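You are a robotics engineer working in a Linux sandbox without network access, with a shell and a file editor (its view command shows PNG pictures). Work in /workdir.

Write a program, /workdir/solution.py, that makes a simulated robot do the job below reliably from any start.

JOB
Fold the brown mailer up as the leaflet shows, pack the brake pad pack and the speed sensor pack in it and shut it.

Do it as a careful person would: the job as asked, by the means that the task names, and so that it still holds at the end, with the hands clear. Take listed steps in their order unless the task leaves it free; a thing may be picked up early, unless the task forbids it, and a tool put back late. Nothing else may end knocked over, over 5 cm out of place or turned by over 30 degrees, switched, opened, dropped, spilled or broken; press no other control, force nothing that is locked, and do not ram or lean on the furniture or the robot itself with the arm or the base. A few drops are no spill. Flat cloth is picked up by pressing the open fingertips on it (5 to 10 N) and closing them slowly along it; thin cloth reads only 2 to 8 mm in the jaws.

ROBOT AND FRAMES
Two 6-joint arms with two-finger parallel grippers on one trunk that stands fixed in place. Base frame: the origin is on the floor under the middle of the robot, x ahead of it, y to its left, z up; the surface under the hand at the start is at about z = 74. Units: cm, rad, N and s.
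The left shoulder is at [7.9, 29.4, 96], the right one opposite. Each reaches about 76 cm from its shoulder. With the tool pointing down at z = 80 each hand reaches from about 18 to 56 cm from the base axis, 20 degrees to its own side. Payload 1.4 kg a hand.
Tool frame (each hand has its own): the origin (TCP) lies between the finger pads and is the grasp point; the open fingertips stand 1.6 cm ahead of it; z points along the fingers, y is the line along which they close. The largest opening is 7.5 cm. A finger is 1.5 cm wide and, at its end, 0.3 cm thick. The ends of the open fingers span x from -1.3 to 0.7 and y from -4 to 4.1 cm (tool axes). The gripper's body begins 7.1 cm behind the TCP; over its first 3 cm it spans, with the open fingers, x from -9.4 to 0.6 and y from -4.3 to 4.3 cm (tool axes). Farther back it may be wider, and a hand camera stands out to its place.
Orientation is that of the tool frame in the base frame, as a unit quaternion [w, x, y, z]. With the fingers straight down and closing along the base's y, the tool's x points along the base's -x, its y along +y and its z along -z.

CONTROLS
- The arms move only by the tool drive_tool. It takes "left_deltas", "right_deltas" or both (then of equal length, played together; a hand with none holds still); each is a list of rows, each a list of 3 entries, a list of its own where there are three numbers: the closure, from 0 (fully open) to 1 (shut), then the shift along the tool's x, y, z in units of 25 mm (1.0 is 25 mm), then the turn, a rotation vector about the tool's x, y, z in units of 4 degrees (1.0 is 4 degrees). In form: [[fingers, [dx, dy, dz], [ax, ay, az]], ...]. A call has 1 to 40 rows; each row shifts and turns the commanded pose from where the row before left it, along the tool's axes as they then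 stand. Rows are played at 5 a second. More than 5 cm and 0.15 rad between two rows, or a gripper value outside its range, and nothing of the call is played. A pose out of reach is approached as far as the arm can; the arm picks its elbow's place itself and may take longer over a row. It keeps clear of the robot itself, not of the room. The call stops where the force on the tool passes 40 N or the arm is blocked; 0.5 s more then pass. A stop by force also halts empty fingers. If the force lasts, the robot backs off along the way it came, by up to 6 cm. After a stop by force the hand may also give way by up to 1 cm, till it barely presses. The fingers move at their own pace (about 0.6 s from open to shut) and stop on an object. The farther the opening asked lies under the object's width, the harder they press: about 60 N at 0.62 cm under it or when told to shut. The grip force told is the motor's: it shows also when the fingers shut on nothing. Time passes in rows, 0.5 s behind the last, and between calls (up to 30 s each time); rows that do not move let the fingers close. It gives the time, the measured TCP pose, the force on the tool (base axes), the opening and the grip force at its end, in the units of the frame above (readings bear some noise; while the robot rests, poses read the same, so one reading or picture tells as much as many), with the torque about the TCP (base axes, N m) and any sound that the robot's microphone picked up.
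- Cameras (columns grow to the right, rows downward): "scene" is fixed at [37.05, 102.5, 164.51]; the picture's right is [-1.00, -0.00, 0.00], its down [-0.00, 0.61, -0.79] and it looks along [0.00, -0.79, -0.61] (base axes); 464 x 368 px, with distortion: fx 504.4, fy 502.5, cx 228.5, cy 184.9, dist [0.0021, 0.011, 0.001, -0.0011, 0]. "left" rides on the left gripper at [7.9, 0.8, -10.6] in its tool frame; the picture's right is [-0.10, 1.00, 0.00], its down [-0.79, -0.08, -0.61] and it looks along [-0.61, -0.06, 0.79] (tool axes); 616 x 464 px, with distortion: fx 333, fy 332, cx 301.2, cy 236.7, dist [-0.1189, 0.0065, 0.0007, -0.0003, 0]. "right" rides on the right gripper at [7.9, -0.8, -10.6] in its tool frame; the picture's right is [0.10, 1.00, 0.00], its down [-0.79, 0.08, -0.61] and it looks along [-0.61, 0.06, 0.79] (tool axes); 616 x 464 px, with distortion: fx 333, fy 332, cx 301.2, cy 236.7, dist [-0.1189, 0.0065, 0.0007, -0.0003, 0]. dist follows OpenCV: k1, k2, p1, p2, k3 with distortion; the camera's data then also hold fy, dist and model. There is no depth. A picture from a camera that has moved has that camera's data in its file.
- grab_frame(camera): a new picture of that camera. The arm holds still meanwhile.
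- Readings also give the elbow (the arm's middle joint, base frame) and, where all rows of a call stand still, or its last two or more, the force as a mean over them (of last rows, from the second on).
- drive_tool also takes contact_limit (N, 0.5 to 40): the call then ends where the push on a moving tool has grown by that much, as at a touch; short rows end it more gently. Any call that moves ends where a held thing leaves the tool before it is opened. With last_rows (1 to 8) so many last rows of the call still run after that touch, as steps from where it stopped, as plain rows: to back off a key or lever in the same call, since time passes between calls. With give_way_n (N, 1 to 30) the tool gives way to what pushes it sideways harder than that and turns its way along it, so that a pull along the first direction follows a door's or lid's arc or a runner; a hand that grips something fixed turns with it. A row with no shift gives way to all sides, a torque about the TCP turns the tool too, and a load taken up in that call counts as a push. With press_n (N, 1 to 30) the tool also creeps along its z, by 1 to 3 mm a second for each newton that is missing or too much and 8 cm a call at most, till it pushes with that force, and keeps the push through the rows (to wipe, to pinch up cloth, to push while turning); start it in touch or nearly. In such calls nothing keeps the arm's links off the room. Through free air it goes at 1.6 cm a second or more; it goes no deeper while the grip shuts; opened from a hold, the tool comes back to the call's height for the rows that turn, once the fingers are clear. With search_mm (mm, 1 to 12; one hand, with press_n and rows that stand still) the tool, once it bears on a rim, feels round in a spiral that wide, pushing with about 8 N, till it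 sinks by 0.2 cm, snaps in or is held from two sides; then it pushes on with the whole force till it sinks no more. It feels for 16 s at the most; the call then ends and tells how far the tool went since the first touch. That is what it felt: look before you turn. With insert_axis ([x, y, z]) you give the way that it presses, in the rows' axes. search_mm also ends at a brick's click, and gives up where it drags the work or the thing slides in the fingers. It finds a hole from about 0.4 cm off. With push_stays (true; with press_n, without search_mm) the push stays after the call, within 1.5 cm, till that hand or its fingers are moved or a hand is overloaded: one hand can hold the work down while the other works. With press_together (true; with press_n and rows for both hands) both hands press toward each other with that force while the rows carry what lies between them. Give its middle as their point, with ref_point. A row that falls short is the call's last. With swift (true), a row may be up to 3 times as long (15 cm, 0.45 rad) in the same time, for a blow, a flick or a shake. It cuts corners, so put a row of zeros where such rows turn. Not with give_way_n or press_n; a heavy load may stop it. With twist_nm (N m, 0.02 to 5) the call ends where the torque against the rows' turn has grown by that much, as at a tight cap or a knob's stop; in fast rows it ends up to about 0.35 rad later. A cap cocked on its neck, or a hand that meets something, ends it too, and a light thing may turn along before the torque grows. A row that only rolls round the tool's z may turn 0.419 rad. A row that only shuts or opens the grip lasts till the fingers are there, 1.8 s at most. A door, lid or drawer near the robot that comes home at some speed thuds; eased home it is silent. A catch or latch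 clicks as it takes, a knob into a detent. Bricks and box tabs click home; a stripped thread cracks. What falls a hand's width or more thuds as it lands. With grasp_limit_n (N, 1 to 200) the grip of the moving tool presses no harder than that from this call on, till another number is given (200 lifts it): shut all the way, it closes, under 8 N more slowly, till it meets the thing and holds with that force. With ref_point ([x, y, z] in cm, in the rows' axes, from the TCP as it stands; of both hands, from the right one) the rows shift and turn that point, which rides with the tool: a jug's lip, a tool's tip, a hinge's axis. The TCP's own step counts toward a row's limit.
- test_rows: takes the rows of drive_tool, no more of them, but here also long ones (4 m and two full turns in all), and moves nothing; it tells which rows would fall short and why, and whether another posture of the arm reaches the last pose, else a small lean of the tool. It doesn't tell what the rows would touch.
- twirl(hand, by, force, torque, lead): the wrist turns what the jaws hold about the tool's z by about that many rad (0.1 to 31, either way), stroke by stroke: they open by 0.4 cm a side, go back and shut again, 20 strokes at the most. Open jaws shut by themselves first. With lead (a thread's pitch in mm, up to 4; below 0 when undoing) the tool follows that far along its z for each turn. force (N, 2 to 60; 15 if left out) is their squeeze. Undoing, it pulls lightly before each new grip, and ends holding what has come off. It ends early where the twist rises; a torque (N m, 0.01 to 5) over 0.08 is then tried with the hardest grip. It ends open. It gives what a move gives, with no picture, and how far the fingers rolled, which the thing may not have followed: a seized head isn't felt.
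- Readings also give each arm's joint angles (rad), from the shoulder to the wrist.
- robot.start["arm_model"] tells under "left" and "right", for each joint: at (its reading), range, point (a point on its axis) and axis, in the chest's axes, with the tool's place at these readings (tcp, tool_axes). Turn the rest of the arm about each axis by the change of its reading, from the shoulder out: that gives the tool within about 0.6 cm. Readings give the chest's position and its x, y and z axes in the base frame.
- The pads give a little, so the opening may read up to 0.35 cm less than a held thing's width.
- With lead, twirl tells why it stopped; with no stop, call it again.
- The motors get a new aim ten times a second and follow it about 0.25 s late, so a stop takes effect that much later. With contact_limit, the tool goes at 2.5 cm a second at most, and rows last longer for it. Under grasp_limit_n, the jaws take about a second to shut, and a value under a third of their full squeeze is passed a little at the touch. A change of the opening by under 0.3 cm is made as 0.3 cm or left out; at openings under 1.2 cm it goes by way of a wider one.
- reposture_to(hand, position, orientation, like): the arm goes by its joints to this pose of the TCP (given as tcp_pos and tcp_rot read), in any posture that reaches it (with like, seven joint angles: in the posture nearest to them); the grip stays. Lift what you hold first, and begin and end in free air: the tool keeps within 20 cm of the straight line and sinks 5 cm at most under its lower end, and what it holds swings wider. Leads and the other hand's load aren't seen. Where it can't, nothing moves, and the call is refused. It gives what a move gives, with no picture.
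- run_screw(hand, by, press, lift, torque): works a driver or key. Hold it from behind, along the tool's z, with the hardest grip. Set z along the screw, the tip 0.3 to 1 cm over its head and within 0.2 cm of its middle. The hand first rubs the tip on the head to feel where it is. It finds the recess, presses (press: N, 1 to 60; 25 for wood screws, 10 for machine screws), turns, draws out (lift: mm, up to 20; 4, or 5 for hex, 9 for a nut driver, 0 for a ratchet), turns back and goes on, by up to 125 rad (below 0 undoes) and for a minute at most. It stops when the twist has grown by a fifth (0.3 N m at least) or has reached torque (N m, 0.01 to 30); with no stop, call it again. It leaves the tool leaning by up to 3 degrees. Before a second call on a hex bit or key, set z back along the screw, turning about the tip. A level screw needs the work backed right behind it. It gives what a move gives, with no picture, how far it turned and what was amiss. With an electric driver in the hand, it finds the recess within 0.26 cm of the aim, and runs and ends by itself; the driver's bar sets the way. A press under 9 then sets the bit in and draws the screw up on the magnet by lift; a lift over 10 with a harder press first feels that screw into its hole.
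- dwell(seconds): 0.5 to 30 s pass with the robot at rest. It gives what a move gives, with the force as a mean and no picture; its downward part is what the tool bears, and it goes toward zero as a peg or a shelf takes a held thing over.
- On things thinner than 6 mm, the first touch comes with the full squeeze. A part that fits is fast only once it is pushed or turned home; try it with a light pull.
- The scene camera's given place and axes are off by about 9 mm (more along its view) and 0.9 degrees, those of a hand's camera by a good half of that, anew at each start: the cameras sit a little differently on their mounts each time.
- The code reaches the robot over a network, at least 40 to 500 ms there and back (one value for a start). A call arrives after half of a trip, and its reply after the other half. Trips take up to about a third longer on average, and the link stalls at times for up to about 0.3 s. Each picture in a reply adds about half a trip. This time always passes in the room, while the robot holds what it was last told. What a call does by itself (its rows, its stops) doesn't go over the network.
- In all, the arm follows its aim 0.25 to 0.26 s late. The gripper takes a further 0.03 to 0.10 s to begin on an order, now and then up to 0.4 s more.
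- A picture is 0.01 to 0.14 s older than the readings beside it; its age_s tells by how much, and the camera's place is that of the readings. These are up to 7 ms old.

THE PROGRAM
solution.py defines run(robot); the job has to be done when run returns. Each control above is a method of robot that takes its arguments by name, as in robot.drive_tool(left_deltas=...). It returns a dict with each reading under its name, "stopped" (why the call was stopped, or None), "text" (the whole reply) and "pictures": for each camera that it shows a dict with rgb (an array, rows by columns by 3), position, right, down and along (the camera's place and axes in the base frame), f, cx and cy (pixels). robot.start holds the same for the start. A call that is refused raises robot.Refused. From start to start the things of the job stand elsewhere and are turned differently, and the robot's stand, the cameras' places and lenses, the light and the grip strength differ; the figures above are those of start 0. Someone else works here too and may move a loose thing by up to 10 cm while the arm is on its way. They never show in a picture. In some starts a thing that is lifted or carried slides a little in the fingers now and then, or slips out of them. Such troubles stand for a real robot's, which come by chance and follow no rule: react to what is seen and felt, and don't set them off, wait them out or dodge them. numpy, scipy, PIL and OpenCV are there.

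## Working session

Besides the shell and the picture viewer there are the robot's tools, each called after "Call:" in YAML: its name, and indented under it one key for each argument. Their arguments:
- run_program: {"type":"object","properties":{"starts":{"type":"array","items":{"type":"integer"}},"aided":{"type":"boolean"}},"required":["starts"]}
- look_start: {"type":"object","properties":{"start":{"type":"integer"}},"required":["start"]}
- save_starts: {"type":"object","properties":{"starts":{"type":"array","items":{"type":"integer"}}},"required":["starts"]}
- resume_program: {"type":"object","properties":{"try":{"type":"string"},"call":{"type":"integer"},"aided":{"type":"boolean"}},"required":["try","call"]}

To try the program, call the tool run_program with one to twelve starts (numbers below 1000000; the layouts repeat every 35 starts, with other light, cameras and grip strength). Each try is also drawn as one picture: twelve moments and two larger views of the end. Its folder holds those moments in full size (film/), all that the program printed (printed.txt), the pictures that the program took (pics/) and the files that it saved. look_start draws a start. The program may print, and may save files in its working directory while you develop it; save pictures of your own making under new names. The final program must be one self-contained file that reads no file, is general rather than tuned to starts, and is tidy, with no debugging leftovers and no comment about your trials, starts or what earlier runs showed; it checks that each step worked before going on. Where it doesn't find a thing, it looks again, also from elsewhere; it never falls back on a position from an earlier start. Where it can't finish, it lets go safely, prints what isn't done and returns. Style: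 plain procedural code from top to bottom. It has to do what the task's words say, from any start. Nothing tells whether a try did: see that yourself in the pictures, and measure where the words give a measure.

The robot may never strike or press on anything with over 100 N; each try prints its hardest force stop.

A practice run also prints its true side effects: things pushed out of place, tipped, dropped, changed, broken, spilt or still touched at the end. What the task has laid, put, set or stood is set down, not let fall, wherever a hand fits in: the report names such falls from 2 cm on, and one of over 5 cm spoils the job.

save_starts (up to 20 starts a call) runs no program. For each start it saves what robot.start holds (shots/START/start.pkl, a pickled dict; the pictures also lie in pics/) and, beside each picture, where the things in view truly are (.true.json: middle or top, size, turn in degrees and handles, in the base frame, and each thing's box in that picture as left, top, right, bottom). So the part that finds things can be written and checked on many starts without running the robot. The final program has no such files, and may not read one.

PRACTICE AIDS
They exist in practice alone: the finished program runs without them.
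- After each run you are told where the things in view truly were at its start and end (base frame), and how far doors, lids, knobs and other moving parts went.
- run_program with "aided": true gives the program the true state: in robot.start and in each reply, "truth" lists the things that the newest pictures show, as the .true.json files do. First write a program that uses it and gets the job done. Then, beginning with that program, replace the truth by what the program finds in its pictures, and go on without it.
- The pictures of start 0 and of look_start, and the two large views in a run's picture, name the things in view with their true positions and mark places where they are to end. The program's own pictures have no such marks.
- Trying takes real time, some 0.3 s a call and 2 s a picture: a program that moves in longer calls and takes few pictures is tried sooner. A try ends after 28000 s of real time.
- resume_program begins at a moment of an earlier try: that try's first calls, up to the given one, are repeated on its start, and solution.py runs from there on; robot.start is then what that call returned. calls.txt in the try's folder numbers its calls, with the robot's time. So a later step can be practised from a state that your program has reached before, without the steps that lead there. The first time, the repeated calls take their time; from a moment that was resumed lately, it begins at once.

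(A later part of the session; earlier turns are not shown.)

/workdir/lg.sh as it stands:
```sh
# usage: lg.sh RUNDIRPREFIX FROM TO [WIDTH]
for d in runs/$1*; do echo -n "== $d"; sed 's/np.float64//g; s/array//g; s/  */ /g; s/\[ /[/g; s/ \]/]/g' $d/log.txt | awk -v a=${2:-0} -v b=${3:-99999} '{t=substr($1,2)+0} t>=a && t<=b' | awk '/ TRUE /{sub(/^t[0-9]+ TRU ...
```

```bash
cd /workdir; cat src/k_fold.py src/j_place.py
```

```text
# ---------------------------------------------------------------- the front and the back wall

LIMIT = 118.0
FRONT_GRIP = [0, -7.8, MID]


def front_lift_way():
    """One pad presses against the front wall's edge and takes it up, about the back crease."""
    inward, gape = np.array([0, 1.0, 0]), 3.2
    edge, across = np.array([0, -11.37, 0]), inward * np.cos(0.2) + UP * np.sin(0.2)
    pad, more = edge + gape / 2 * across, dict(opening=gape, grip=ALL, under=("back", "base"), folds=FLAT)
    way = [stop(pad - 0.9 * inward + 3 * UP, **more), stop(pad - 0.6 * inward + 0.7 * UP, exact=0.12, **more),
           stop(pad - 0.6 * inward, step=0.3, **more), stop(pad - 0.6 * inward, force=-6 * UP, pause=0.2, **more),
           stop(pad, force=6 * inward - 4 * UP, step=0.2, pause=0.5, **more), stop(pad, force=12 * inward - 3 * UP, pause=0.5, **more)]
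    for angle, push, lift in ((4, 12, 0.5), (8, 12, 1), (13, 12, 1.6), (20, 12, 2), (30, 12, 2), (41, 12, 2), (52, 12, 2),
                              (40, 6, 1), (28, 0, 0)):
        more["folds"], force = dict(FLAT, base=angle, back=angle, front=4.3 * lift), turn("x", -angle) @ [0, push, lift]
        way.append(stop(on_panel("front", edge, more["folds"]) + pad - edge, force=force, step=0.4 + angle / 80, **more))
        if push == 12:
            way[-1].update(pause=0.2, near=2.0)
    way.append(stop(way[-1]["tip"] - 2 * inward + UP, **more))
    return way, straddles(across, range(-30, 31, 10))


def on_front(base, back, front, down=0.0, ahead=0.0, inward=0.0):
    """The stop of a hand that grips the front wall; it pushes down, round the back crease, and toward that crease."""
    return riding("front", FRONT_GRIP, {"base": base, "back": back, "front": front}, force=turn("x", -base) @ [0, inward, ahead] - down * UP,
                  grip=ALL, under=("back", "base"), step=1.2)


def walls_way(raised):
    """The raised front wall is gripped, swung over the back crease and back, and then folded over its own."""
    R, folds = turn("x", -max(35, raised)), {"base": raised, "back": raised, "front": 0.0}
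    middle = on_panel("front", [0, -9.6, MID], dict(FLAT, **folds))
    more = dict(opening=5.0, under=("back", "base"), folds=folds)
    reach = [stop(middle - 4 * R[:, 1], R, **more), stop(middle + 1.8 * R[:, 1], R, exact=0.15, grip=ALL, **more)]
    reach.append(dict(reach[-1], opening=0.0, rows=4, exact=0, pause=0.2))
    held = [on_front(a, a, f, 0, 1.5 + a / 40, 3 + a / 8) for a, f in ((20, 15), (40, 5), (60, 0), (76, 0)) if a > raised - 8]
    held = [dict(s, step=0.8) for s in held + [on_front(88, 88, 0, 15, 4.5)]]
    swing = [on_front(a, a, f, 15, push) for a, f, push in ((97, 5, 2), (108, 8, -1), (LIMIT, 8, -4))]
    swing += [on_front(100, 100, 0, 8), on_front(82, 82, 0, 4), on_front(66, 66, 0, 2), on_front(45, 66, 5), on_front(22, 66, 20),
              on_front(0, 66, 45, 4)] + [on_front(0, 66, a, 6) for a in (70, 95, LIMIT)]
    swing[2]["pause"] = swing[-1]["pause"] = 1.5
    return reach + held, swing + [on_front(0, 66, 92, 4), on_front(0, 66, 68)]


def plan_walls():
    """The plans for the swing, with the hand that holds the back wall down, and for the first lift; or None."""
    (lift, straddling), (held, swing) = front_lift_way(), walls_way(max(S["folds"]["base"], 18))
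    plan = best_plan(held + swing, shifted(grips([0, 1], range(-40, 41, 10)), [(x, 0, 0, abs(x) / 30) for x in (-3, 0, 3)]),
                     holding_way(held), holds([(x, y, 0, abs(abs(x) - 3) / 30) for x in (-5, -3, 3, 5) for y in (8.4, 9.2)]))
    first = plan and best_plan(lift, shifted(straddling, [(plan["other"]["shift"][0], 0, 0, 0)]), holding_way(lift),
                               [(plan["other"]["axes"], 0, plan["other"]["shift"])], hands=[plan["hand"]])
    return first and (plan, first)


def raise_walls():
    plans = plan_walls()
    if not plans:
        return carry_box(S["first"]) if S["folds"]["base"] > 25 else drag_blank(S["first"])
    plan, first = plans
    dev_plan(plan)
    hand, lift = plan["hand"], front_lift_way()[0]
    press(plan["other"], 20)
    for _ in range(4):
        if S["folds"]["base"] <= 9:
            approach(first, lift[0])
            if not move(hand, in_room(first, lift[1:])):
                let_go(hand, 3.3)
            S["folds"].update(base=18, back=18)
        travel(hand, in_room(plan, walls_way(S["folds"]["base"])[0])[0])
        if observe({("base", "back"): range(0, 61, 3)}, 0.5) and S["folds"]["base"] > 9:
            break
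    else:
        raise Hitch("the front wall's edge does not come up")
    held, swing = walls_way(S["folds"]["base"])
    go(plan, held)
    S["folds"].update(held[-1]["folds"])
    let_go(OTHER[hand])
    withdraw([OTHER[hand]])
    S["folds"].update(swing[-1]["folds"])
    go(plan, swing)
    let_go(hand, 4)


def over_front(front, height, **more):
    return riding("front", [0, FRONT_GRIP[1] - height, MID], {"front": front}, grip=("front",), **more)


def gripping_front(height=0.0):
    front = S["folds"]["front"]
    return [over_front(front, height + 6, opening=4), over_front(front, height, opening=4, exact=0.15), over_front(front, height, rows=4, pause=0.2)]


def carry_box(goal):
    """Takes the front wall and slides the mailer toward a pose, as far as one grip allows."""
    release()
    front, options = S["folds"]["front"], shifted(grips([0, 1], range(-40, 41, 10)), [(x, 0, 0, abs(x) / 30) for x in (-4, 0, 4)])
    for share in (1, 0.7, 0.5, 0.3):
        poses = passage(share * change_to(goal), 7)
        way = [over_front(front, 0.3, box=pose) for pose in poses[1:]] + [over_front(front, 0, box=poses[-1], exact=0.15)]
        way += [over_front(front, 0, box=poses[-1], opening=4, pause=0.2), over_front(front, 6, box=poses[-1], opening=4)]
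        plan = best_plan(gripping_front() + way, options)
        if plan and plan["score"] > 0.3:
            break
    if not plan:
        raise Hitch("no hand reaches the front wall")
    dev_plan(plan)
    follow(plan, gripping_front())
    S["box"] = poses[-1]
    go(plan, way)


def pushing(name, spot, angle, force=0.0, **more):
    """The stop of a closed fingertip on a panel's outer face."""
    s = riding(name, np.r_[spot, -0.35], {name: angle})
    return stop(s["tip"], force=force * s["R"][:, 2], folds={name: angle}, touch=(name,), **dict(dict(step=1.2), **more))


def overbend_front(side):
    """A fingertip presses the front wall far over, so that it springs back upright."""
    now, spot, out = S["folds"]["front"], [5.0 * side, -9.9], np.array([0, -1.0, 0])
    first, lead = pushing("front", spot, now)["tip"], {"front": max(now, 70)}
    way = [stop(first + 5 * out + 3 * UP, folds=lead), stop(first + 1.2 * out, folds=lead, touch=("front",))]
    way += [pushing("front", spot, a, f, step=0.8, exact=0.3, mend=2.5) for a, f in ((80, 0.5), (100, 1.5), (118, 2.5), (134, 3.5))]
    way += [pushing("front", spot, 150, 5, step=0.8, exact=0.2, mend=2.5), pushing("front", spot, 150, 5, pause=2)]
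    way += [pushing("front", spot, a) for a in (135, 115, 98, 84)]
    way.append(stop(way[-1]["tip"] + 5 * out + 2 * UP, folds={"front": 85}))
    spots = [(side * x, y, 0, abs(x - 12) / 30) for x in (8, 12, 14, 17) for y in (0, 3.5)]
    under = [dict(s, under=["base"] + [panel + mark for panel in ("outer", "top", "inner") for mark in "+-"]) for s in way]
    plan = choose([dict(s, sway=0.0) for s in way], pokes(-out, range(-60, 61, 20), (25, 35, 45, 55), 40), holding_way(under), holds(spots))
    press(plan["other"], 22)
    follow(plan, way)
    S["folds"].update({"front": 85, "front ear+": -8, "front ear-": -8})
    let_go(plan["other"]["hand"])


# ---------------------------------------------------------------- the ears and the side walls

UPRIGHT = 88.0


def hold_stop(front=UPRIGHT, down=12.0, **more):
    return over_front(front, 0, force=-down * UP, **more)


def release():
    """The hand that holds the front wall lets it spring back gently and goes away."""
    hold = S.pop("hold", None)
    if hold:
        rest = hold["rest"]
        go(hold, [hold_stop(rest + 2, 0), over_front(rest + 2, 0, opening=4, pause=0.2), over_front(rest, 6, opening=4)])
        S["folds"]["front"] = rest
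    withdraw()


def while_held(way, options, side):
    """Plans a way for one hand while the other holds the front wall upright, and has it take that hold."""
    hold, holding = S.get("hold"), [dict(hold_stop(), folds=s.get("folds", {})) for s in way]
    plan = hold and best_plan(way, options, holding, [(hold["axes"], 0, hold["shift"])], hands=[OTHER[hold["hand"]]])
    if plan and plan["score"] > 0.15:
        dev_plan(plan)
        return plan
    release()
    rest = S["folds"]["front"]
    choices = shifted(grips([0, 1], range(-40, 41, 10), -25 * side), [(-side * x, 0, 0, (6 - x) / 20) for x in (6, 3)])
    plan = choose(way, options, holding + gripping_front(), choices)
    follow(plan["other"], gripping_front() + [hold_stop(rest), hold_stop()])
    S["hold"] = dict(plan["other"], rest=rest)
    S["folds"]["front"] = UPRIGHT
    return plan


def fold_ear(name):
    """A fingertip pushes an ear round into the box, so far that it springs back square."""
    side, end = (1 if "+" in name else -1), (1 if "back" in name else -1)
    now, spot = S["folds"][name], [12.6 * side, end * (8.5 + np.clip((65 - S["folds"][name.split()[0]]) / 18, 0, 1.2))]

    def at(angle, force=0.0, **more):
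        s = pushing(name, spot, angle, force * (0.3 + angle / 230))
        return dict(s, R=turn("z", -side * end * 0.25 * (angle - 90)), **more)

    behind, away = at(now - 38, folds={}, touch=()), np.array([side, 0.4 * end, 0.7])
    way = [dict(behind, tip=behind["tip"] + d * away) for d in (6, 3, 0)] + [at(a, 2.2 + 0.4 * end) for a in np.linspace(now + 10, 160 + 4 * end, 7)]
    way[3]["grip"] = way[4]["grip"] = (name,)
    way[-1]["pause"] = 2.0
    way += [at(125), at(100), at(78, folds={name: 90})]
    way.append(dict(way[-1], tip=way[-1]["tip"] + [5 * side, 0, 4]))
    follow(while_held(way, pokes([-side, 0], range(-50, 51, 10), (25, 35, 45, 55), 40, 15), side), way)
    S["folds"][name] = 90


def flap_stop(side, x, z, tilt, opening, angles, push=(0, 0), **more):
    """A stop, by its outer fingertip, of a hand that leans out over a side flap and closes across it."""
    R, names = turn("y", tilt * side), [name + MARK[side] for name in ("outer", "top", "inner")]
    folds = dict(zip(names, angles))
    for ear in ("front ear" + MARK[side], "back ear" + MARK[side]):
        folds[ear] = max(S["folds"][ear], angles[0])
        if angles[0] > 80:
            names.append(ear)
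    return stop([x * side, 0, z] - R[:, 0] * side * opening / 2, R, opening, [push[0] * side, 0, push[1]], folds=folds, grip=names, **more)


def raise_side(side):
    """The box is lifted for a finger to get under a side flap, which it then swings up."""
    def wedge(x, z, angle, force=0.0, **more):
        a = np.radians(angle)
        return flap_stop(side, x, z, 52, 0, (angle, 0, 0), push=(-force * np.sin(a), force * np.cos(a)), **more)

    under = [wedge(26, 4, 0), wedge(23, 1.2, 0), wedge(18.8, 1.2, 0, exact=0.3)]
    swing = [wedge(*at, step=1) for at in ((17, 3.2, 35, 2), (14.5, 4, 52, 3), (12, 4.4, 66, 4))]
    swing += [wedge(10.2, 4.6, 83, 5, step=1, pause=2), wedge(12, 4.4, 66), wedge(15, 4, 52), wedge(23, 5, 50)]
    plan = while_held(under + swing, straddles([1, 0, 0], range(-40, 41, 10)), side)
    follow(plan, under[:2])
    go(S["hold"], [hold_stop(down=0), hold_stop(down=0, box=np.r_[S["box"], 4.5])])
    go(plan, under[2:])
    go(S["hold"], [hold_stop(down=0, exact=0.15), hold_stop()])
    go(plan, swing)
    S["folds"]["outer" + MARK[side]] = 45


def on_ear(side, back, out=0.0, down=0.0, **more):
    name = "back ear" + MARK[side]
    return riding(name, [side * (11.2 + out), 7.9 + out, MID], {"back": back}, force=[0, 0, -down, 0, -0.035 * side * down, 0],
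                  grip=(name,), sway=0.03, **more)


def on_wall(side, out=0.0, down=0.0, **more):
    names = [name + MARK[side] for name in ("outer", "top", "inner", "front ear", "back ear")]
    return stop([8.98 * side, -0.5 * out, 3 + out], force=[0, 0, -down, 0, -0.02 * side * down, 0], grip=names, sway=0.03, **more)


def rolled(side):
    return S["folds"]["top" + MARK[side]] + S["folds"]["inner" + MARK[side]] > 165 and S["folds"]["outer" + MARK[side]] > 83


def squeezing(side, z, opening, down=0.0):
    return flap_stop(side, 9.4, z, 0, opening, (90, 85, 95), push=(-1.5, -down), step=0.3, pause=0.4, near=3.0)


def leading(side, angle, opening, push=0.0):
    """The inner fingertip stays on one spot of a side flap while it swings up."""
    a, tilt = np.radians(angle), np.radians(58)
    x, z = 9.45 + 9.8 * np.cos(a) + opening * np.cos(tilt), 9.8 * np.sin(a) - opening * np.sin(tilt)
    folds = [max(angle + 8, S["folds"]["outer" + MARK[side]])] + [S["folds"][name + MARK[side]] for name in ("top", "inner")]
    return flap_stop(side, x, z, 58, opening, folds, push=(-push, 0), step=0.8)


def seat_tabs(plan, side):
    """The rolled wall is stroked downward under a light pinch, until its tabs click into their slots."""
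    for gap, first in ((1.0, 1.0), (0.92, 0.5), (0.9, 0.9), (1.0, 0.5), (0.85, 0.85), (0.95, 0.95)):
        for way in ([(3.0, first, 0)], [(0.9, gap, 4)], [(0.9, gap, 8)], [(1.1, gap, 0), (1.1, 1.4, 0), (3.0, 1.4, 0)]):
            if not S["clicks"]:
                go(plan, [squeezing(side, *at) for at in way])
    let_go(plan["hand"], 3.0)


def steady_across(side, way, options):
    """Plans a way at one side wall while the other hand holds the box by the far side, and has it take that hold."""
    back = S["folds"]["back"]
    if rolled(-side):
        reach = [on_wall(-side, 6, opening=4), on_wall(-side, opening=4, exact=0.15), on_wall(-side, rows=4, pause=0.2)]
        held, choices = [on_wall(-side, down=14)] * 2, options
    else:
        reach = [on_ear(-side, back, 5.5, opening=3), on_ear(-side, back, opening=3, exact=0.15), on_ear(-side, back, rows=4, pause=0.2)]
        held = [on_ear(-side, angle, down=down) for angle, down in ((back, 6), (max(back, 79), 12), (87, 12))]
        choices = shifted(grips([0, -1], [side * p for p in range(25, 61, 5)], side * 30), [(0, 0, 0, 0)])
    plan = choose([dict(s, folds=dict(s["folds"], back=max(back, 88)), sway=0.1) for s in way], options, held[-1:] * len(way) + reach, choices)
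    follow(plan["other"], reach + held[:-1])
    S["folds"].update(held[-2].get("folds", {}))
    return plan, held[-1:]


def roll_side(side):
    """One finger pushes the outer wall upright while the other takes the inner wall over its top and down."""
    release()
    flap = [name + MARK[side] for name in ("outer", "top", "inner")]
    if rolled(side):
        lead = [flap_stop(side, 11.1, z, 0, 4.5, (90, 85, 95), exact=exact) for z, exact in ((9, 0), (7, 0.2))]
        roll = [flap_stop(side, 11.1, 3.0, 0, 4.5, (90, 85, 95), step=1, near=2.0)]
    else:
        first = leading(side, S["folds"][flap[0]] - 17, 2.0)
        lead = [dict(first, tip=first["tip"] + [6 * side, 0, 2]), first]
        lead += [leading(side, *at) for at in ((45, 4, 0.5), (60, 5.5, 1), (75, 6.6, 1.5), (88, 7.2, 2)) if at[0] > S["folds"][flap[0]] - 10]
        roll = [flap_stop(side, x, z, tilt, w, angles, push=(-f, -d), step=0.8, exact=0.3, mend=2.0, near=3.0) for x, z, tilt, w, angles, f, d in (
            (11.3, 3.3, 58, 7, (90, 20, 12), 1, 0), (9.7, 3.0, 57, 6.5, (90, 35, 20), 1.5, 0.5), (9.6, 3.0, 45, 5.8, (90, 60, 20), 2, 1),
            (9.6, 3.0, 32, 5.1, (90, 85, 20), 2.5, 1), (9.55, 2.8, 16, 4.3, (90, 95, 35), 2.5, 1), (9.5, 2.3, 2, 3.3, (90, 95, 55), 2.5, 1))]
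    options = shifted(straddles([1, 0, 0], range(-45, 46, 5), 40), [(0, y, 0, (0.5 - y) / 15) for y in (0.5, 0, -1)])
    plan, upright = steady_across(side, lead + roll + [squeezing(side, 1.5, 1.7, 12)], options)
    follow(plan, lead)
    go(plan["other"], upright)
    go(plan, roll)
    S["clicks"] = 0
    go(plan, [squeezing(side, z, w, down) for z, w, down in ((2.4, 2.5, 0), (2.7, 1.9, -2), (3.0, 1.4, -3))])
    seat_tabs(plan, side)
    let_go(plan["other"]["hand"], 3.5)
    S["folds"].update(zip(flap, (90, 82, 98) if S["clicks"] else (55, 50, 40)), back=87)


# ---------------------------------------------------------------- where the mailer is folded

def corners_of(box, folds):
    R, t = placed(box, folds)
    return np.concatenate([np.c_[panel["corners"], 0 * panel["limits"]] @ R[k].T + t[k] for k, panel in enumerate(PANELS.values())])


def cleared(box):
    """A pose of the mailer, shifted as far as it takes to keep it off other things."""
    for _ in range(12):
        corners = corners_of(box, S["folds"])
        gaps = gap_to_things(corners)
        if gaps.min() > 1.5:
            break
        box = box + np.r_[unit(box[:2] - corners[gaps.argmin(), :2]), 0]
    return box


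def change_to(goal):
    return np.r_[goal[:2] - S["box"][:2], wrap(goal[2] - S["box"][2])]


def near_to(goal, slack):
    return np.linalg.norm(change_to(goal) * [1, 1, 0.35]) < slack


def passage(change, count, pivot=(0, 0, 0)):
    """The mailer's poses on its way through a change of place and heading, turning about a point of its own."""
    def swing(heading):
        return np.r_[(turn("z", heading) @ pivot)[:2], 0]

    start = S["box"]
    first, last = start + swing(start[2]), start + change + swing(start[2] + change[2])
    poses = [first + (last - first) * t for t in np.linspace(0, 1, count)]
    return [start] + [cleared(pose - swing(pose[2])) for pose in poses[1:]]


def walls_can_rise(box):
    """Whether the hands have room to raise the first walls of the blank at a pose."""
    kept = S["box"], S["packs"]
    S["box"], S["packs"] = box, {}
    plans = plan_walls()
    S["box"], S["packs"] = kept
    return bool(plans) and min(plan["score"] for plan in plans) > 0.55


MIDDLE = np.array([0, 6.0, 0])


def choose_places():
    """Picks the pose for the blank's first folds and the place for all the rest, and notes the room that these need."""
    places = GRID[(GRID[..., 0] > 37) & (GRID[..., 0] < 52) & (np.abs(GRID[..., 1]) < 25)][:, :2]
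    inside, apart = S["inside"][cell(places)], S["apart"][cell(places)]
    cost = np.abs(places[:, 0] - 41.5) / 2 + places[:, 1] ** 2 / 25 + np.maximum(12 - inside, 0) ** 2 / 6 + np.maximum(17 - apart, 0) / 2
    S["home"], trials = np.r_[places[cost.argmin()], 0.6 * places[cost.argmin(), 1] - 90], []
    for (x, y), room in zip(places, inside):
        for side in (1, -1) if x % 2 == y % 2 == 0 else ():
            box = np.array([x, y, 90 + 58 * side + 1.15 * y])
            crowded = max(2.5 - gap_to_things(corners_of(box, FLAT)).min(), 0) + max(15 - room, 0)
            effort = np.abs(change_to(box) * [0.05, 0.05, 0.02]).sum() + np.linalg.norm(box[:2] - S["home"][:2]) / 5
            trials.append((crowded + effort + max(-side * y, 0) / 3, *box))
    for _, *box in sorted(trials)[:40:2]:
        if walls_can_rise(np.array(box)):
            middles = [pose[:2] + (turn("z", pose[2]) @ MIDDLE)[:2] for pose in passage(change_to(np.array(box)), 9, MIDDLE)]
            S["needed"] = middles[2:] + [S["home"][:2] + [0, y] for y in (-3, 3)]
            S["first"] = np.array(box)
            return
    raise Hitch("could not find room to fold the mailer")


SPOTS = np.array([(x * side, y, 0) for x, y in ((18, 0), (12, 0), (11, 8), (11, -8), (5, -8), (4, 3), (9, 17), (4, 24), (3, 14)) for side in (1, -1)], float)


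def plan_drag(poses):
    """Where two fingertips press on the blank to take it through some poses; or None."""
    places = np.array([origin + SPOTS @ B.T for origin, B in map(box_frame, poses)])
    lying = np.min([gap for _, gap in gaps_to_card(SPOTS, S["folds"])], 0) < 0.6
    borne, options = lying & (S["inside"][cell(places)].min(0) > 2.5), []
    across = places[..., 1].mean(0) - places[:, borne, 1].mean()
    for hand in HANDS:
        options.append(holds([(*spot, abs(SIDE[hand] * y - 13) / 40) for spot, y in zip(SPOTS[borne], across[borne]) if SIDE[hand] * y > 4], (0, 15, 28)))
    way = [stop([0, 0, 0.3], force=-7 * UP, box=pose, touch=ALL) for pose in poses]
    plan = all(options) and best_plan(way, options[0], way, options[1], hands=["left"])
    return plan if plan and plan["score"] > 0.2 else None


def drag_blank(goal):
    """Two fingertips press on the blank and slide it toward a pose, as far as they can in one stroke."""
    change = change_to(goal)
    shares = [(shift, min(turning, 75 / max(abs(change[2]), 1))) for shift in (1, 0.6, 0.3, 0) for turning in (1, 0.6, 0.3, 0.15, 0)]
    for shift, turning in sorted(shares, key=lambda s: np.abs(change * [1 - s[0], 1 - s[0], 0.3 - 0.3 * s[1]]).sum())[:-1]:
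        poses = passage(change * [shift, shift, turning], 6, MIDDLE)
        plan = plan_drag(poses)
        if plan:
            break
    else:
        raise Hitch("the hands cannot both reach the blank")
    dev_plan(plan)
    plans, aims = (plan, plan["other"]), {}
    for plan in plans:
        approach(plan, stop([0, 0, 5]))
    for plan in plans:
        go(plan, [stop([0, 0, 1.2]), stop([0, 0, 0.3], step=0.3), stop([0, 0, 0.3], force=-7 * UP)])
    rows = int(np.abs(change * [shift, shift, 0.3 * turning]).sum() / 5) + 2
    for plan in plans:
        way = in_room(plan, [stop([0, 0, 0.3], box=pose, rows=rows) for pose in poses])
        for before, after in zip(way[:-1], way[1:]):
            step = after["tip"] - before["tip"]
            after["force"] = np.r_[4.2 * step / (np.linalg.norm(step) + 0.2) - 7 * UP, 0, 0, 0]
        aims[plan["hand"]] = against_friction(plan["hand"], route_through(plan["hand"], way[1:]))
    play(aims)
    S["box"] = poses[-1]
    for hand in HANDS:
        let_go(hand)
```

```bash
cd /workdir; sh lg.sh 124_start8 240 275 200; echo; sh lg.sh 124_start12 100 160 200
```

```text
== runs/124_start8
t245 obs110 lllllrrrrr 0.91 [50.6 -0.1 28.] err[0.4 -0.2 -0.5] 
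t245 DONE lay_out  M110
t245 plan right 1.00 [-3. 0. 0.] tilt90 az50 | [3. 8.4 0.] tilt28 az-120
t251 obs113 lr 0.92 [50.8 -0.1 28.1] err[0.6 -0.2 -0.5] 
t260 obs117 r 0.77 [50.7 -0.1 28.] err[0.6 -0.1 -0.5] 

== runs/124_start12
t120 obs61 lr 0.94 [42.7 -0.6 30.3] err[-0.3 -0.1 -0.1]  M61
```

```bash
cd /workdir; cat lg.sh; cat trc.py; grep -n "no room" -B6 -A3 runs/124_start8/log.txt | cut -c1-230 | head -60; sh lg.sh 124_start12 230 420 220
```

```text
# usage: lg.sh RUNDIRPREFIX FROM TO [WIDTH]
for d in runs/$1*; do echo -n "== $d"; sed 's/np.float64//g; s/array//g; s/  */ /g; s/\[ /[/g; s/ \]/]/g' $d/log.txt | awk -v a=${2:-0} -v b=${3:-99999} '{t=substr($1,2)+0} t>=a && t<=b' | awk '/ TRUE /{sub(/^t[0-9]+ TRUE/,"");printf " =>%s",$0;next}/ MARK /{printf " M%s",$NF;next}{printf "\n%s",$0}END{print ""}' | cut -c1-${4:-170}; done
import sys,glob,pickle,numpy as np
np.set_printoptions(precision=1,suppress=True,linewidth=220)
d=glob.glob('/workdir/runs/%s*'%sys.argv[1])[0]; a,b=int(sys.argv[2]),int(sys.argv[3]); hands=[h for h in ('left','right') if h[0] in (sys.argv[4] if len(sys.argv)>4 else 'lr')]
f=open(d+'/trace.pkl','rb')
while True:
    try: r=pickle.load(f)
    except EOFError: break
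    if a<=r['t']<=b:
        c,s=np.cos(np.radians(r['box'][2])),np.sin(np.radians(r['box'][2])); B=np.array([[c,-s,0],[s,c,0],[0,0,1]])
        print(('%d t%.0f '%(r['n'],r['t'])+' | '.join('%s %s F%s w%s op%.2f/%.2f sq%.0f'%(h[0],r[h]['tip'],(B.T@r[h]['F']).round(),(B.T@r[h]['want'][:3]).round(),r[h]['op'],r[h]['asked'],r[h]['sq']) for h in hands)+(' STOP '+r['stopped'][11:60] if r['stopped'] else '')).replace('. ',' ').replace('.]',']').replace('  ',' ').replace('  ',' ').replace('[ ','[').replace(' ]',']'))
48-t502  obs249 r 0.90  [ 45.9   0.3 -92.9] err[ 0.4 -0.1 -0.3] be+=85/85 
49-t502 MARK fold the back ear call 249
50-t502 plan right 1.00 [0. 0. 0.] tilt45 az170 | [-6.  0.  0.] tilt90 az70
51-t507  obs251 r 0.72  [ 46.    0.3 -92.7] err[ 0.6 -0.1 -0.1]  
52-t523  obs255 r 0.93  [ 45.9   0.3 -92.7] err[ 0.4 -0.1 -0. ] fe+=95/95 
53-t523 MARK fold the front ear call 255
54:t535 ! fold the back ear: the hands find no room for this
55-t535  obs260 lr 0.91  [ 46.2   0.3 -92.3] err[ 0.6 -0.1 -0.1] be-=0/0 
56-t535 MARK fold the back ear call 260
57:t535 ! fold the back ear: the hands find no room for this
58-t535  obs262 lr 0.92  [ 46.2   0.3 -92.3] err[ 0.7 -0.1 -0.1] be-=0/0 
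59-t535 MARK fold the back ear call 262
60:t535 ! fold the back ear: the hands find no room for this
61-t535  obs264 lr 0.91  [ 46.3   0.3 -92.3] err[ 0.7 -0.1 -0.1] be-=0/0 
62-t535 MARK fold the back ear call 264
63-t535 plan left 1.00 [0. 0. 0.] tilt90 az90 
== runs/124_start12
t247 obs113 r 0.71 [42.7 -0.6 31.4] err[-0.3 0.1 1.1] back=17/18 base=18/18 
t268 STOP row 3 (right hand): the force on the tool passed its limit at 40 N (the reading 
t268 at right [39.6 4.6 87.7] [0. 6. 13.7] q [0.8 0.5 1.6 0.5 -0.1 -0.2] F [4.1 4.8 2.4] want [1.8 -3. -13.1] adings are from after the stop); the commanded pose is now the measured one
t268 ! raise the front and back walls: the right hand was held up
t277 obs129 lr 0.15 LOST [42.7 -0.6 31.4] err[4.4 -7.3 -0.5] front=68/5 back=66/44 base=0/44 cpu3
t332 obs144 lllrrr 0.86 [38. 6.7 32.] err[-0.3 0. 0.] cpu22 M144
t354 plan right 1.00 [0. 0. 0.] tilt90 az80 
t360 obs148 lr 0.88 [38. 6.6 32.] err[-0.4 -0. 0.] 
t381 obs163 lr 0.93 [42. -0.1 32.] err[-0.3 -0. -0.] front=4/5 back=44/44 base=44/44  M163
t381 plan right 1.00 [0. 0. 0.] tilt90 az60 | [3. 8.4 0.] tilt40 az-120
t388 obs166 lr 0.83 [42.1 -0.1 32.1] err[-0.3 -0. 0.] 
t399 obs172 r 0.78 [42.3 0.2 33.1] err[-0.1 0.2 1.1] back=45/44 base=44/44 
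```

```bash
cd /workdir; cat off.py; cat src/a_arm.py
```

```text
import glob
exec(compile(''.join(open(f).read() for f in sorted(glob.glob('/workdir/src/[a-w]_*.py'))+['/workdir/src/x_dev.py']),'all','exec'))
def play(aims,**o):
    for h,s in aims.items():
        a=S[h]; a['aim'],a['asked']=s[-1]; a['opening']=a['asked']; a['q']=S[h].get('last',a['aim']); a['lag']=np.zeros(6)
    S['reply']['t']+=.2*max(len(s) for s in aims.values())+.7
    return True
_af=against_friction
def against_friction(hand,route):
    S[hand]['last']=route[-1][0]; return _af(hand,route)
def settle(*a,**k): pass
def wait(s): pass
def mark(*a): pass
def look(hand): return {'hand':hand}
def developed(v): return v
def track(*a,**k): return True
def sight_pack(*a,**k): return {'miss':9}
def note_pack(name,views):
    S['packs'][name]=dict(S['true'][name]); return True
_cp=carry_pack
def carry_pack(name,plan,half,goal,height):
    for h in HANDS: S[h]['squeeze']=50
    _cp(name,plan,half,goal,height)
    S['true'][name].update(at=to_room([goal[0],goal[1],goal[3]]),yaw=goal[2]+S['box'][2]); say('carried',name[:5],S['true'][name]['at'])
_pp=draw_nearer
def draw_nearer(name):
    p=S['true'][name]; _pp(name); h='left' if p['at'][1]>0 else 'right'; t=np.array([36,22*SIDE[h],TABLE])-p['at']; p['at']=p['at']+t*min(1,11/np.linalg.norm(t)); say('pulled',name[:5],p['at'])
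_go=go
def go(plan,way):
    _go(plan,way)
    if way and way[-1]['opening']<1.1 and way[-1]['opening']>.8: S['clicks']=1
def layout(n):
    import json
    class R: start=pickle.load(open('/workdir/shots/%d/start.pkl'%n,'rb'))
    set_up(R); S['reply']=dict(S['reply']); S['robot']=Fake(); T={}
    for f in glob.glob('/workdir/shots/%d/pics/*.true.json'%n):
        d=json.load(open(f))
        for t in (d if isinstance(d,list) else d.get('things',[])): T[t['name']]=t
    S['true']={k:dict(at=np.r_[T[k]['centre'][:2],TABLE],yaw=T[k]['yaw'],size=PACKS[k]) for k in PACKS}
    S['packs']=copy.deepcopy(S['true']); S['box']=np.r_[T['brown mailer']['centre'][:2],T['brown mailer']['yaw']]
    m=glob.glob('/workdir/maps/%d.pkl'%n)
    if m: S['inside'],S['apart']=pickle.load(open(m[0],'rb'))
    else: S['inside']=GRID[...,0]-22
def survey(): pass
def state(run,call):
    S.clear(); S.update(pickle.load(open(run_dir(run)+'/state_%d.pkl'%call,'rb'))); S['reply']={'t':0}; S.setdefault('fixed',{}); [S[h].setdefault('outmost',2.) for h in HANDS]; S['attempt']=0; S['verbose']=0; S.pop('only',0); S.pop('cam',0); S['robot']=Fake(); S['true']=copy.deepcopy(S['packs'])
_choose=choose
def choose(way,options,*a,**k):
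    try: return _choose(way,options,*a,**k)
    except Hitch:
        if S.get('why',1):
            for h in HANDS: print(' why',h,'each',[len(rate(h,[s],options,999)) for s in way],'cum',[len(rate(h,way[:i+1],options,999)) for i in range(len(way))],'other',len(rate(OTHER[h],a[0],a[1],999)) if a and a[0] else '')
        raise
class Fake:
    n=0; start={'t':0}
    def grab_frame(s,**k): return {}
def resume(robot,run,call): state(run,call); S['robot']=Fake()
def peek(*a,**k): return S['box'],S['folds']
def rep(*a,**k): pass
class Planned(Exception): pass
def score_of(f,n=1):
    """scores of the first n plans that f makes"""
    global dev_plan
    import copy
    got=[]; old=dev_plan; keep=copy.deepcopy({k:v for k,v in S.items() if k!='robot'}); S['why']=0
    def dev_plan(p):
        got.append(p)
        if len(got)>=n: raise Planned
    try: f()
    except (Planned,Hitch): pass
    dev_plan=old; S.pop('hold',None); S.update(keep)
    return got
def explain(hand,way,options,top=2):
    """per stop: joint room, body gap, card clearance (and which) for the best options"""
    res=[]
    for o in options:
        row=[]
        for s in in_room(dict(axes=o[0],shift=o[2] if len(o)>2 else np.zeros(3)),way):
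            q,room=inverse(hand,s['tip']-TIP*s['R'][:,2],s['R'])
            row.append((q,(room-.03)/.15,(gap_to_body(hand,q)-.8-np.linalg.norm(s['force'])/8)/2.5,s))
        if min(min(r[1],r[2]) for r in row)<-1.5: continue
        cl=[clearance(*arm_balls(hand,r[0],r[3]['opening']),r[3]) for r in row]
        res.append((min(min(r[1],r[2],c) for r,c in zip(row,cl)),o,row,cl))
    for sc,o,row,cl in sorted(res,key=lambda r:-r[0])[:top]:
        out=[]
        for k,(r,c) in enumerate(zip(row,cl)):
            if min(r[1],r[2],c)<max(sc+.3,.5):
                if c<min(r[1],r[2]):
                    C,rad=arm_balls(hand,r[0],r[3]['opening']); at=r[3]; worst=(9,)
                    for n in list(PANELS):
                        if n in at.get('grip',()) or n in at.get('touch',()) or n in at.get('clasp',()): continue
                        g=dict(gaps_to_card(to_mailer(C,at.get('box')),dict(S['folds'],**at.get('folds',{}))))[n]-rad
                        if n in SWAYING: g=g-at.get('sway',.1)*np.maximum(C[:,2]-77,0)
                        g=g/np.where(np.arange(len(rad))<FINGERS,.5,1.3); i=g.argmin()
                        worst=min(worst,(g[i],n,'fing' if i<FINGERS else 'body' if i<FINGERS+14 else 'cam' if i<FINGERS+17 else 'arm'))
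                    out.append('%d:%.1f %s'%(k,c,'/'.join(worst[1:]) if worst[0]<c+.05 else 'touched/table'))
                else: out.append('%d:%s%.1f'%(k,'joint' if r[1]<r[2] else 'chest',min(r[1],r[2]))+(' q%s'%r[0][3:].round(1) if r[1]<r[2] else ''))
        print(' %s %.2f %s |'%(hand,sc,ang(o[0])),'; '.join(out))
def why(f,top=2):
    global choose
    old=choose
    def choose(way,options,ow=None,oo=None,hands=HANDS):
        for h in hands: explain(h,way,options,top)
        if ow:
            print(' other:')
            for h in hands: explain(OTHER[h],ow,oo,1)
        raise Planned
    try: f()
    except Planned: pass
    choose=old
print=_print
import cv2
import numpy as np
from scipy.optimize import least_squares
from scipy.spatial.transform import Rotation

TABLE = 74.0
HANDS = ("left", "right")
SIDE = {"left": 1, "right": -1}
OTHER = {"left": "right", "right": "left"}
DOWN = np.diag([-1.0, 1.0, -1.0])
TIP = 1.6
JAW = 7.5
BACKLASH = np.array([3.2, 1.5, 0.5, 3.3, 3.3, 4.5]) * 1e-3
DRAG_UP = np.array([6.0, 23.0, 13.0, 22.0, 19.0, 19.0]) * 1e-3
DRAG_DOWN = np.array([6.0, 29.0, 20.0, 24.0, 20.0, 19.0]) * 1e-3
STIFFNESS = np.array([80.0, 80.0, 80.0, 10.0, 10.0, 10.0])
# An arm's errors: joint offsets, camera shift and turn, sag of four joints, shoulder shift and turn.
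ERROR_MEAN = np.r_[np.zeros(12), 0.008, 0.009, 0.011, -0.005, 0, 0, 0, 0, -0.008, 0]
ERROR_SPREAD = np.r_[0.012, 0.02, 0.02, 0.035, 0.035, 0.04, [0.5] * 3, [0.008] * 3, [0.006] * 4, 0.6, 0.4, 0.25, [0.006] * 3]

S = {}


class Hitch(Exception):
    """A step could not be done this time."""


# ---------------------------------------------------------------- geometry

def turn(axis, degrees):
    return Rotation.from_euler(axis, degrees, degrees=True).as_matrix()


def spin(vector):
    return cv2.Rodrigues(np.asarray(vector, float))[0]


def unspin(R):
    return Rotation.from_matrix(R).as_rotvec()


def unit(v):
    v = np.asarray(v, float)
    return v / np.linalg.norm(v)


def frame(z, x):
    z = unit(z)
    x = unit(np.asarray(x, float) - z * np.dot(x, z))
    return np.c_[x, np.cross(z, x), z]


def wrap(degrees):
    return (degrees + 180.0) % 360.0 - 180.0


# ---------------------------------------------------------------- the arms

def about(axis, angle):
    """The turn about one of the three axes, for any number of angles."""
    R = np.zeros(np.shape(angle) + (3, 3))
    a, b = (axis + 1) % 3, (axis + 2) % 3
    R[..., axis, axis] = 1
    R[..., a, a] = R[..., b, b] = np.cos(angle)
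    R[..., b, a] = np.sin(angle)
    R[..., a, b] = -R[..., b, a]
    return R


def links(hand, q):
    """The shoulder, the elbow, the forearm's end and the wrist, for any number of postures."""
    slopes = np.stack([0 * q[..., 0] + np.pi / 2, q[..., 1], q[..., 1] + q[..., 2] - 0.2402, q[..., 1:4].sum(-1)])
    lengths = np.array([2, 26.4, 25.22, 7.4]).reshape((4,) + (1,) * (q.ndim - 1))
    out, up = np.cumsum(lengths * np.sin(slopes), 0), np.cumsum(lengths * np.cos(slopes), 0)
    return np.stack([6 + out * np.cos(q[..., 0]), 30 * SIDE[hand] + out * np.sin(q[..., 0]), 96 + up], -1)


def forward(hand, q):
    """The TCP's pose at the given joint angles, as the robot reckons it."""
    R = about(2, q[..., 0]) @ about(1, q[..., 1:4].sum(-1) - np.pi) @ about(0, q[..., 4]) @ about(2, q[..., 5]) @ DOWN
    return links(hand, q)[3] + 16.63 * R[..., 2] + 4.4 * R[..., 0], R


def inverse(hand, p, R):
    """The joint angles for poses, and the room that is left to the nearest limit (below 0: out of reach)."""
    w = p - 16.63 * R[..., 2] - 4.4 * R[..., 0] - [6, 30 * SIDE[hand], 96]
    yaw = np.arctan2(w[..., 1], w[..., 0])
    M = about(2, -yaw) @ R @ DOWN
    pitch, roll = np.arctan2(M[..., 0, 2], M[..., 2, 2]), np.arctan2(M[..., 1, 0], M[..., 1, 1])
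    lean = -np.arcsin(np.clip(M[..., 1, 2], -1, 1))
    out, up = np.hypot(w[..., 0], w[..., 1]) - 2 + 7.4 * np.sin(pitch), w[..., 2] + 7.4 * np.cos(pitch)
    span = np.hypot(out, up)
    bend = np.arccos(np.clip((span ** 2 - 26.4 ** 2 - 25.22 ** 2) / (2 * 26.4 * 25.22), -1, 1))
    shoulder = np.arctan2(out, up) - np.arctan2(25.22 * np.sin(bend), 26.4 + 25.22 * np.cos(bend))
    elbow = bend + 0.2402
    q = np.stack([yaw, shoulder, elbow, pitch - shoulder - elbow + np.pi, lean, roll], -1)
    return q, np.min([(51.62 - span) / 10, 1.536 - abs(q[..., 3]), 1.536 - abs(lean), 2.06 - abs(roll), 3.05 - elbow], 0)


def deflection(q, errors):
    """How far the links stand from what the motors read: offsets, and sag under their own weight."""
    pitch = q[1] + q[2] + q[3] - np.pi
    wrist = -np.sin(pitch) * (7.4 + 5.6 * np.cos(q[4]))
    elbow = wrist + 50.4 * np.sin(q[1] + q[2] - 0.2402)
    shoulder = elbow + 92.4 * np.sin(q[1])
    load = np.array([shoulder / 100, elbow / 50, wrist / 10, np.sin(q[4]) * np.cos(pitch)])
    return errors[:6] + np.r_[0, errors[12:16] * load, 0]


def true_pose(hand, q, lag=0.0, errors=None):
    errors = S[hand]["errors"] if errors is None else errors
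    p, R = forward(hand, q + deflection(q, errors) - BACKLASH * lag)
    foot, lean = np.array([6, 30 * SIDE[hand], 92.0]), spin(errors[19:22])
    return foot + lean @ (p - foot) + errors[16:19], lean @ R


def joints_for(hand, p, R):
    """The motor angles that truly bring the TCP to a pose, and the room left to the limits."""
    errors = S[hand]["errors"]
    foot, lean = np.array([6, 30 * SIDE[hand], 92.0]), spin(errors[19:22])
    q, room = inverse(hand, foot + lean.T @ (p - errors[16:19] - foot), lean.T @ R)
    q = q - deflection(q - deflection(q, errors), errors)
    return q, min(room, 1.536 - abs(q[3]), 1.536 - abs(q[4]), 2.06 - abs(q[5]))


def jacobian(hand, q):
    p, R = forward(hand, q)
    moved = [forward(hand, q + 1e-5 * e) for e in np.eye(6)]
    return np.array([np.r_[a - p, unspin(B @ R.T)] for a, B in moved]).T / 1e-5


def effort(hand, q, force):
    """How far the motors have to aim beyond q for the fingertips to push with a force."""
    if not np.any(force):
        return np.zeros(6)
    moment = np.cross(TIP * forward(hand, q)[1][:, 2], force[:3]) + 100 * force[3:]
    return jacobian(hand, q).T @ np.r_[force[:3], moment] / 100 / STIFFNESS


def listen(reply):
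    S["clicks"] += str(reply.get("heard")).count("click")
    return reply


def take_readings(reply):
    S["reply"] = listen(reply)
    for hand in HANDS:
        arm, j, side = S[hand], reply[hand + "_joint angles"], SIDE[hand]
        arm["q"] = np.array([-side * j[0], j[1], j[3], j[4], side * (j[5] - np.pi / 2), side * j[6]])
        arm["opening"], arm["squeeze"] = reply[hand + "_opening"], reply[hand + "_finger_force"]
        arm.setdefault("aim", arm["q"].copy())
        arm.setdefault("asked", arm["opening"])
        pull = arm["aim"] - arm["q"] - effort(hand, arm["q"], arm["force"])
        arm["lag"] = np.clip(pull / np.where(pull > 0, DRAG_UP, DRAG_DOWN), -1, 1)


def set_up(robot):
    S.clear()
    S.update(robot=robot, box=np.array([200.0, 0, 0]), home=np.array([43.0, 0, -90]), folds=dict(FLAT), packs={}, clicks=0, fixed={}, attempt=0,
             inside=np.full(GRID.shape[:2], 99.0), apart=np.full(GRID.shape[:2], 99.0),
             spread=np.diag(np.r_[np.zeros(FOLDS.stop), ERROR_SPREAD, ERROR_SPREAD] ** 2))
    for hand in HANDS:
        S[hand] = {"errors": ERROR_MEAN.copy(), "force": np.zeros(6), "load": 0.0, "whites": [], "outmost": 2.0}
    take_readings(robot.start)


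def pose_of(hand):
    """Where the fingertips truly are, and the tool's axes."""
    p, R = true_pose(hand, S[hand]["q"], S[hand]["lag"])
    return p + TIP * R[:, 2], R


def play(aims):
    """Plays, for each hand named, a list of (motor aim, opening). Says whether all of it was played."""
    count = max(len(steps) for steps in aims.values())
    steps = {hand: [(S[hand]["aim"], None)] + list(s) + [s[-1]] * (count - len(s)) for hand, s in aims.items()}
    rows, ends = {hand: [] for hand in aims}, {hand: [] for hand in aims}
    for k in range(count):
        parts = 1
        for hand, s in steps.items():
            (p0, R0), (p1, R1) = forward(hand, s[k][0]), forward(hand, s[k + 1][0])
            parts = max(parts, int(max(np.linalg.norm(p1 - p0) / 4.6, np.linalg.norm(unspin(R0.T @ R1)) / 0.14)) + 1)
        for hand, s in steps.items():
            between, closure = np.linspace(s[k][0], s[k + 1][0], parts + 1), float(np.clip(1 - s[k + 1][1] / JAW, 0, 1))
            for q0, q1 in zip(between[:-1], between[1:]):
                (p0, R0), (p1, R1) = forward(hand, q0), forward(hand, q1)
                rows[hand].append([closure, (R0.T @ (p1 - p0) / 2.5).tolist(), (np.degrees(unspin(R0.T @ R1)) / 4).tolist()])
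                ends[hand].append((q1, s[k + 1][1]))
    total = len(next(iter(rows.values())))
    for first in range(0, total, 40):
        last = min(first + 40, total) - 1
        reply = S["robot"].drive_tool(**{hand + "_deltas": rows[hand][first:last + 1] for hand in rows})
        for hand in rows:
            S[hand]["aim"], S[hand]["asked"] = ends[hand][last]
        take_readings(reply)
        dev_reply(reply)
        if reply["stopped"] or "out of reach" in reply["text"]:
            idle = {hand: [(q, S[hand]["asked"]) for q in np.linspace(S[hand]["q"], S[hand]["aim"], 6)[1:]]
                    for hand in HANDS if hand not in rows and S[hand]["force"].any()}
            S["harmless"] = any(why in (reply["stopped"] or "") for why in ("left the tool", "blocked"))
            for hand in HANDS if reply["stopped"] else rows:
                S[hand].update(aim=S[hand]["q"].copy(), force=S[hand]["force"] * (S["harmless"] and hand in idle))
            if S["harmless"] and idle:
                play(idle)
            return False
    return True


def within_limits(q):
    return np.clip(q, [-2.5, -1.5, 0.27, -1.53, -1.53, -2.05], [2.5, 2.05, 3.04, 1.53, 1.53, 2.05])


def against_friction(hand, route):
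    """For a route of (posture, opening, force), motor aims that lead each joint by its friction and its load."""
    arm = S[hand]
    lag, before, aims = arm["lag"], arm["q"], []
    for q, opening, force in route:
        lag = np.clip(lag + (q - before) / 0.003, -1, 1)
        before, arm["force"] = q, force
        lead = lag * (np.where(lag > 0, DRAG_UP, DRAG_DOWN) + BACKLASH) + effort(hand, q, force)
        aims.append((within_limits(q + lead), opening))
    return aims


def stop(tip, R=np.eye(3), opening=0.0, force=(0, 0, 0), step=1.5, exact=0.0, **more):
    """A point on a hand's way: step is its pace there in cm a row, exact how near it has to come."""
    return dict(tip=np.asarray(tip, float), R=R, opening=opening, force=np.r_[force, 0, 0, 0.0][:6], step=step, exact=exact, **more)


def route_through(hand, way):
    route, last = [], stop(*pose_of(hand), opening=S[hand]["asked"], force=S[hand]["force"])
    for goal in way:
        swing = unspin(last["R"].T @ goal["R"])
        rows = max(np.linalg.norm(goal["tip"] - last["tip"]) / goal["step"], np.linalg.norm(swing) / min(0.13, 0.1 * goal["step"]),
                   np.linalg.norm(goal["force"] - last["force"]) / 3, abs(goal["opening"] - last["opening"]) / goal["step"] / 1.5)
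        rows = goal.get("rows", int(rows) + 1)
        for t in np.arange(1, rows + 1) / rows:
            tip, opening, force = [last[key] + (goal[key] - last[key]) * t for key in ("tip", "opening", "force")]
            R = last["R"] @ spin(swing * t)
            q, room = joints_for(hand, tip - TIP * R[:, 2], R)
            if room < -0.1:
                raise Hitch("a pose is out of the %s arm's reach" % hand)
            route.append((q, opening, force))
        last = goal
    return route


def move(hand, way):
    """Takes the fingertips along a way of stops. Says whether nothing stopped them."""
    first = 0
    for k, goal in enumerate(way):
        if goal["exact"] or goal.get("pause") or S.get('verbose',0)>1 or k == len(way) - 1:
            for _ in range(3):
                aims = against_friction(hand, route_through(hand, way[first:k + 1]))
                if play({hand: aims + aims[-1:] * int(goal.get("pause", 0) / 0.2)}):
                    break
                first += int(np.argmin([np.linalg.norm(pose_of(hand)[0] - s["tip"]) for s in way[first:k + 1]]))
                if not S["harmless"] or np.linalg.norm(pose_of(hand)[0] - way[first]["tip"]) > 3:
                    return False
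            if goal["exact"]:
                settle(hand, goal)
            dev_stop(hand, goal)
            if np.linalg.norm(pose_of(hand)[0] - goal["tip"]) > goal.get("near", 99):
                return False
            first = k + 1
    return True


def settle(hand, goal, tries=4):
    """Corrects each joint by what it still misses."""
    arm = S[hand]
    wanted = joints_for(hand, goal["tip"] - TIP * goal["R"][:, 2], goal["R"])[0]
    for _ in range(tries):
        if not goal["exact"] < np.linalg.norm(pose_of(hand)[0] - goal["tip"]) < goal.get("mend", 1.2):
            break
        miss = wanted - (arm["q"] - BACKLASH * arm["lag"])
        drag = np.where(miss > 0, DRAG_UP, -DRAG_DOWN)
        rest = arm["q"] + effort(hand, arm["q"], arm["force"])
        aim = np.where((arm["aim"] - rest) / drag > 0.4, arm["aim"] + miss, rest + miss + 0.8 * drag)
        aim = np.where(np.abs(miss) > [0.0012, 0.0015, 0.0015, 0.003, 0.004, 0.01], aim, arm["aim"])
        if not play({hand: [(within_limits(aim), arm["asked"])]}):
            break


def jaws(hand, opening, rows=2):
    play({hand: [(S[hand]["aim"], opening)] * rows})


def wait(seconds):
    take_readings(S["robot"].dwell(seconds=seconds))
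```

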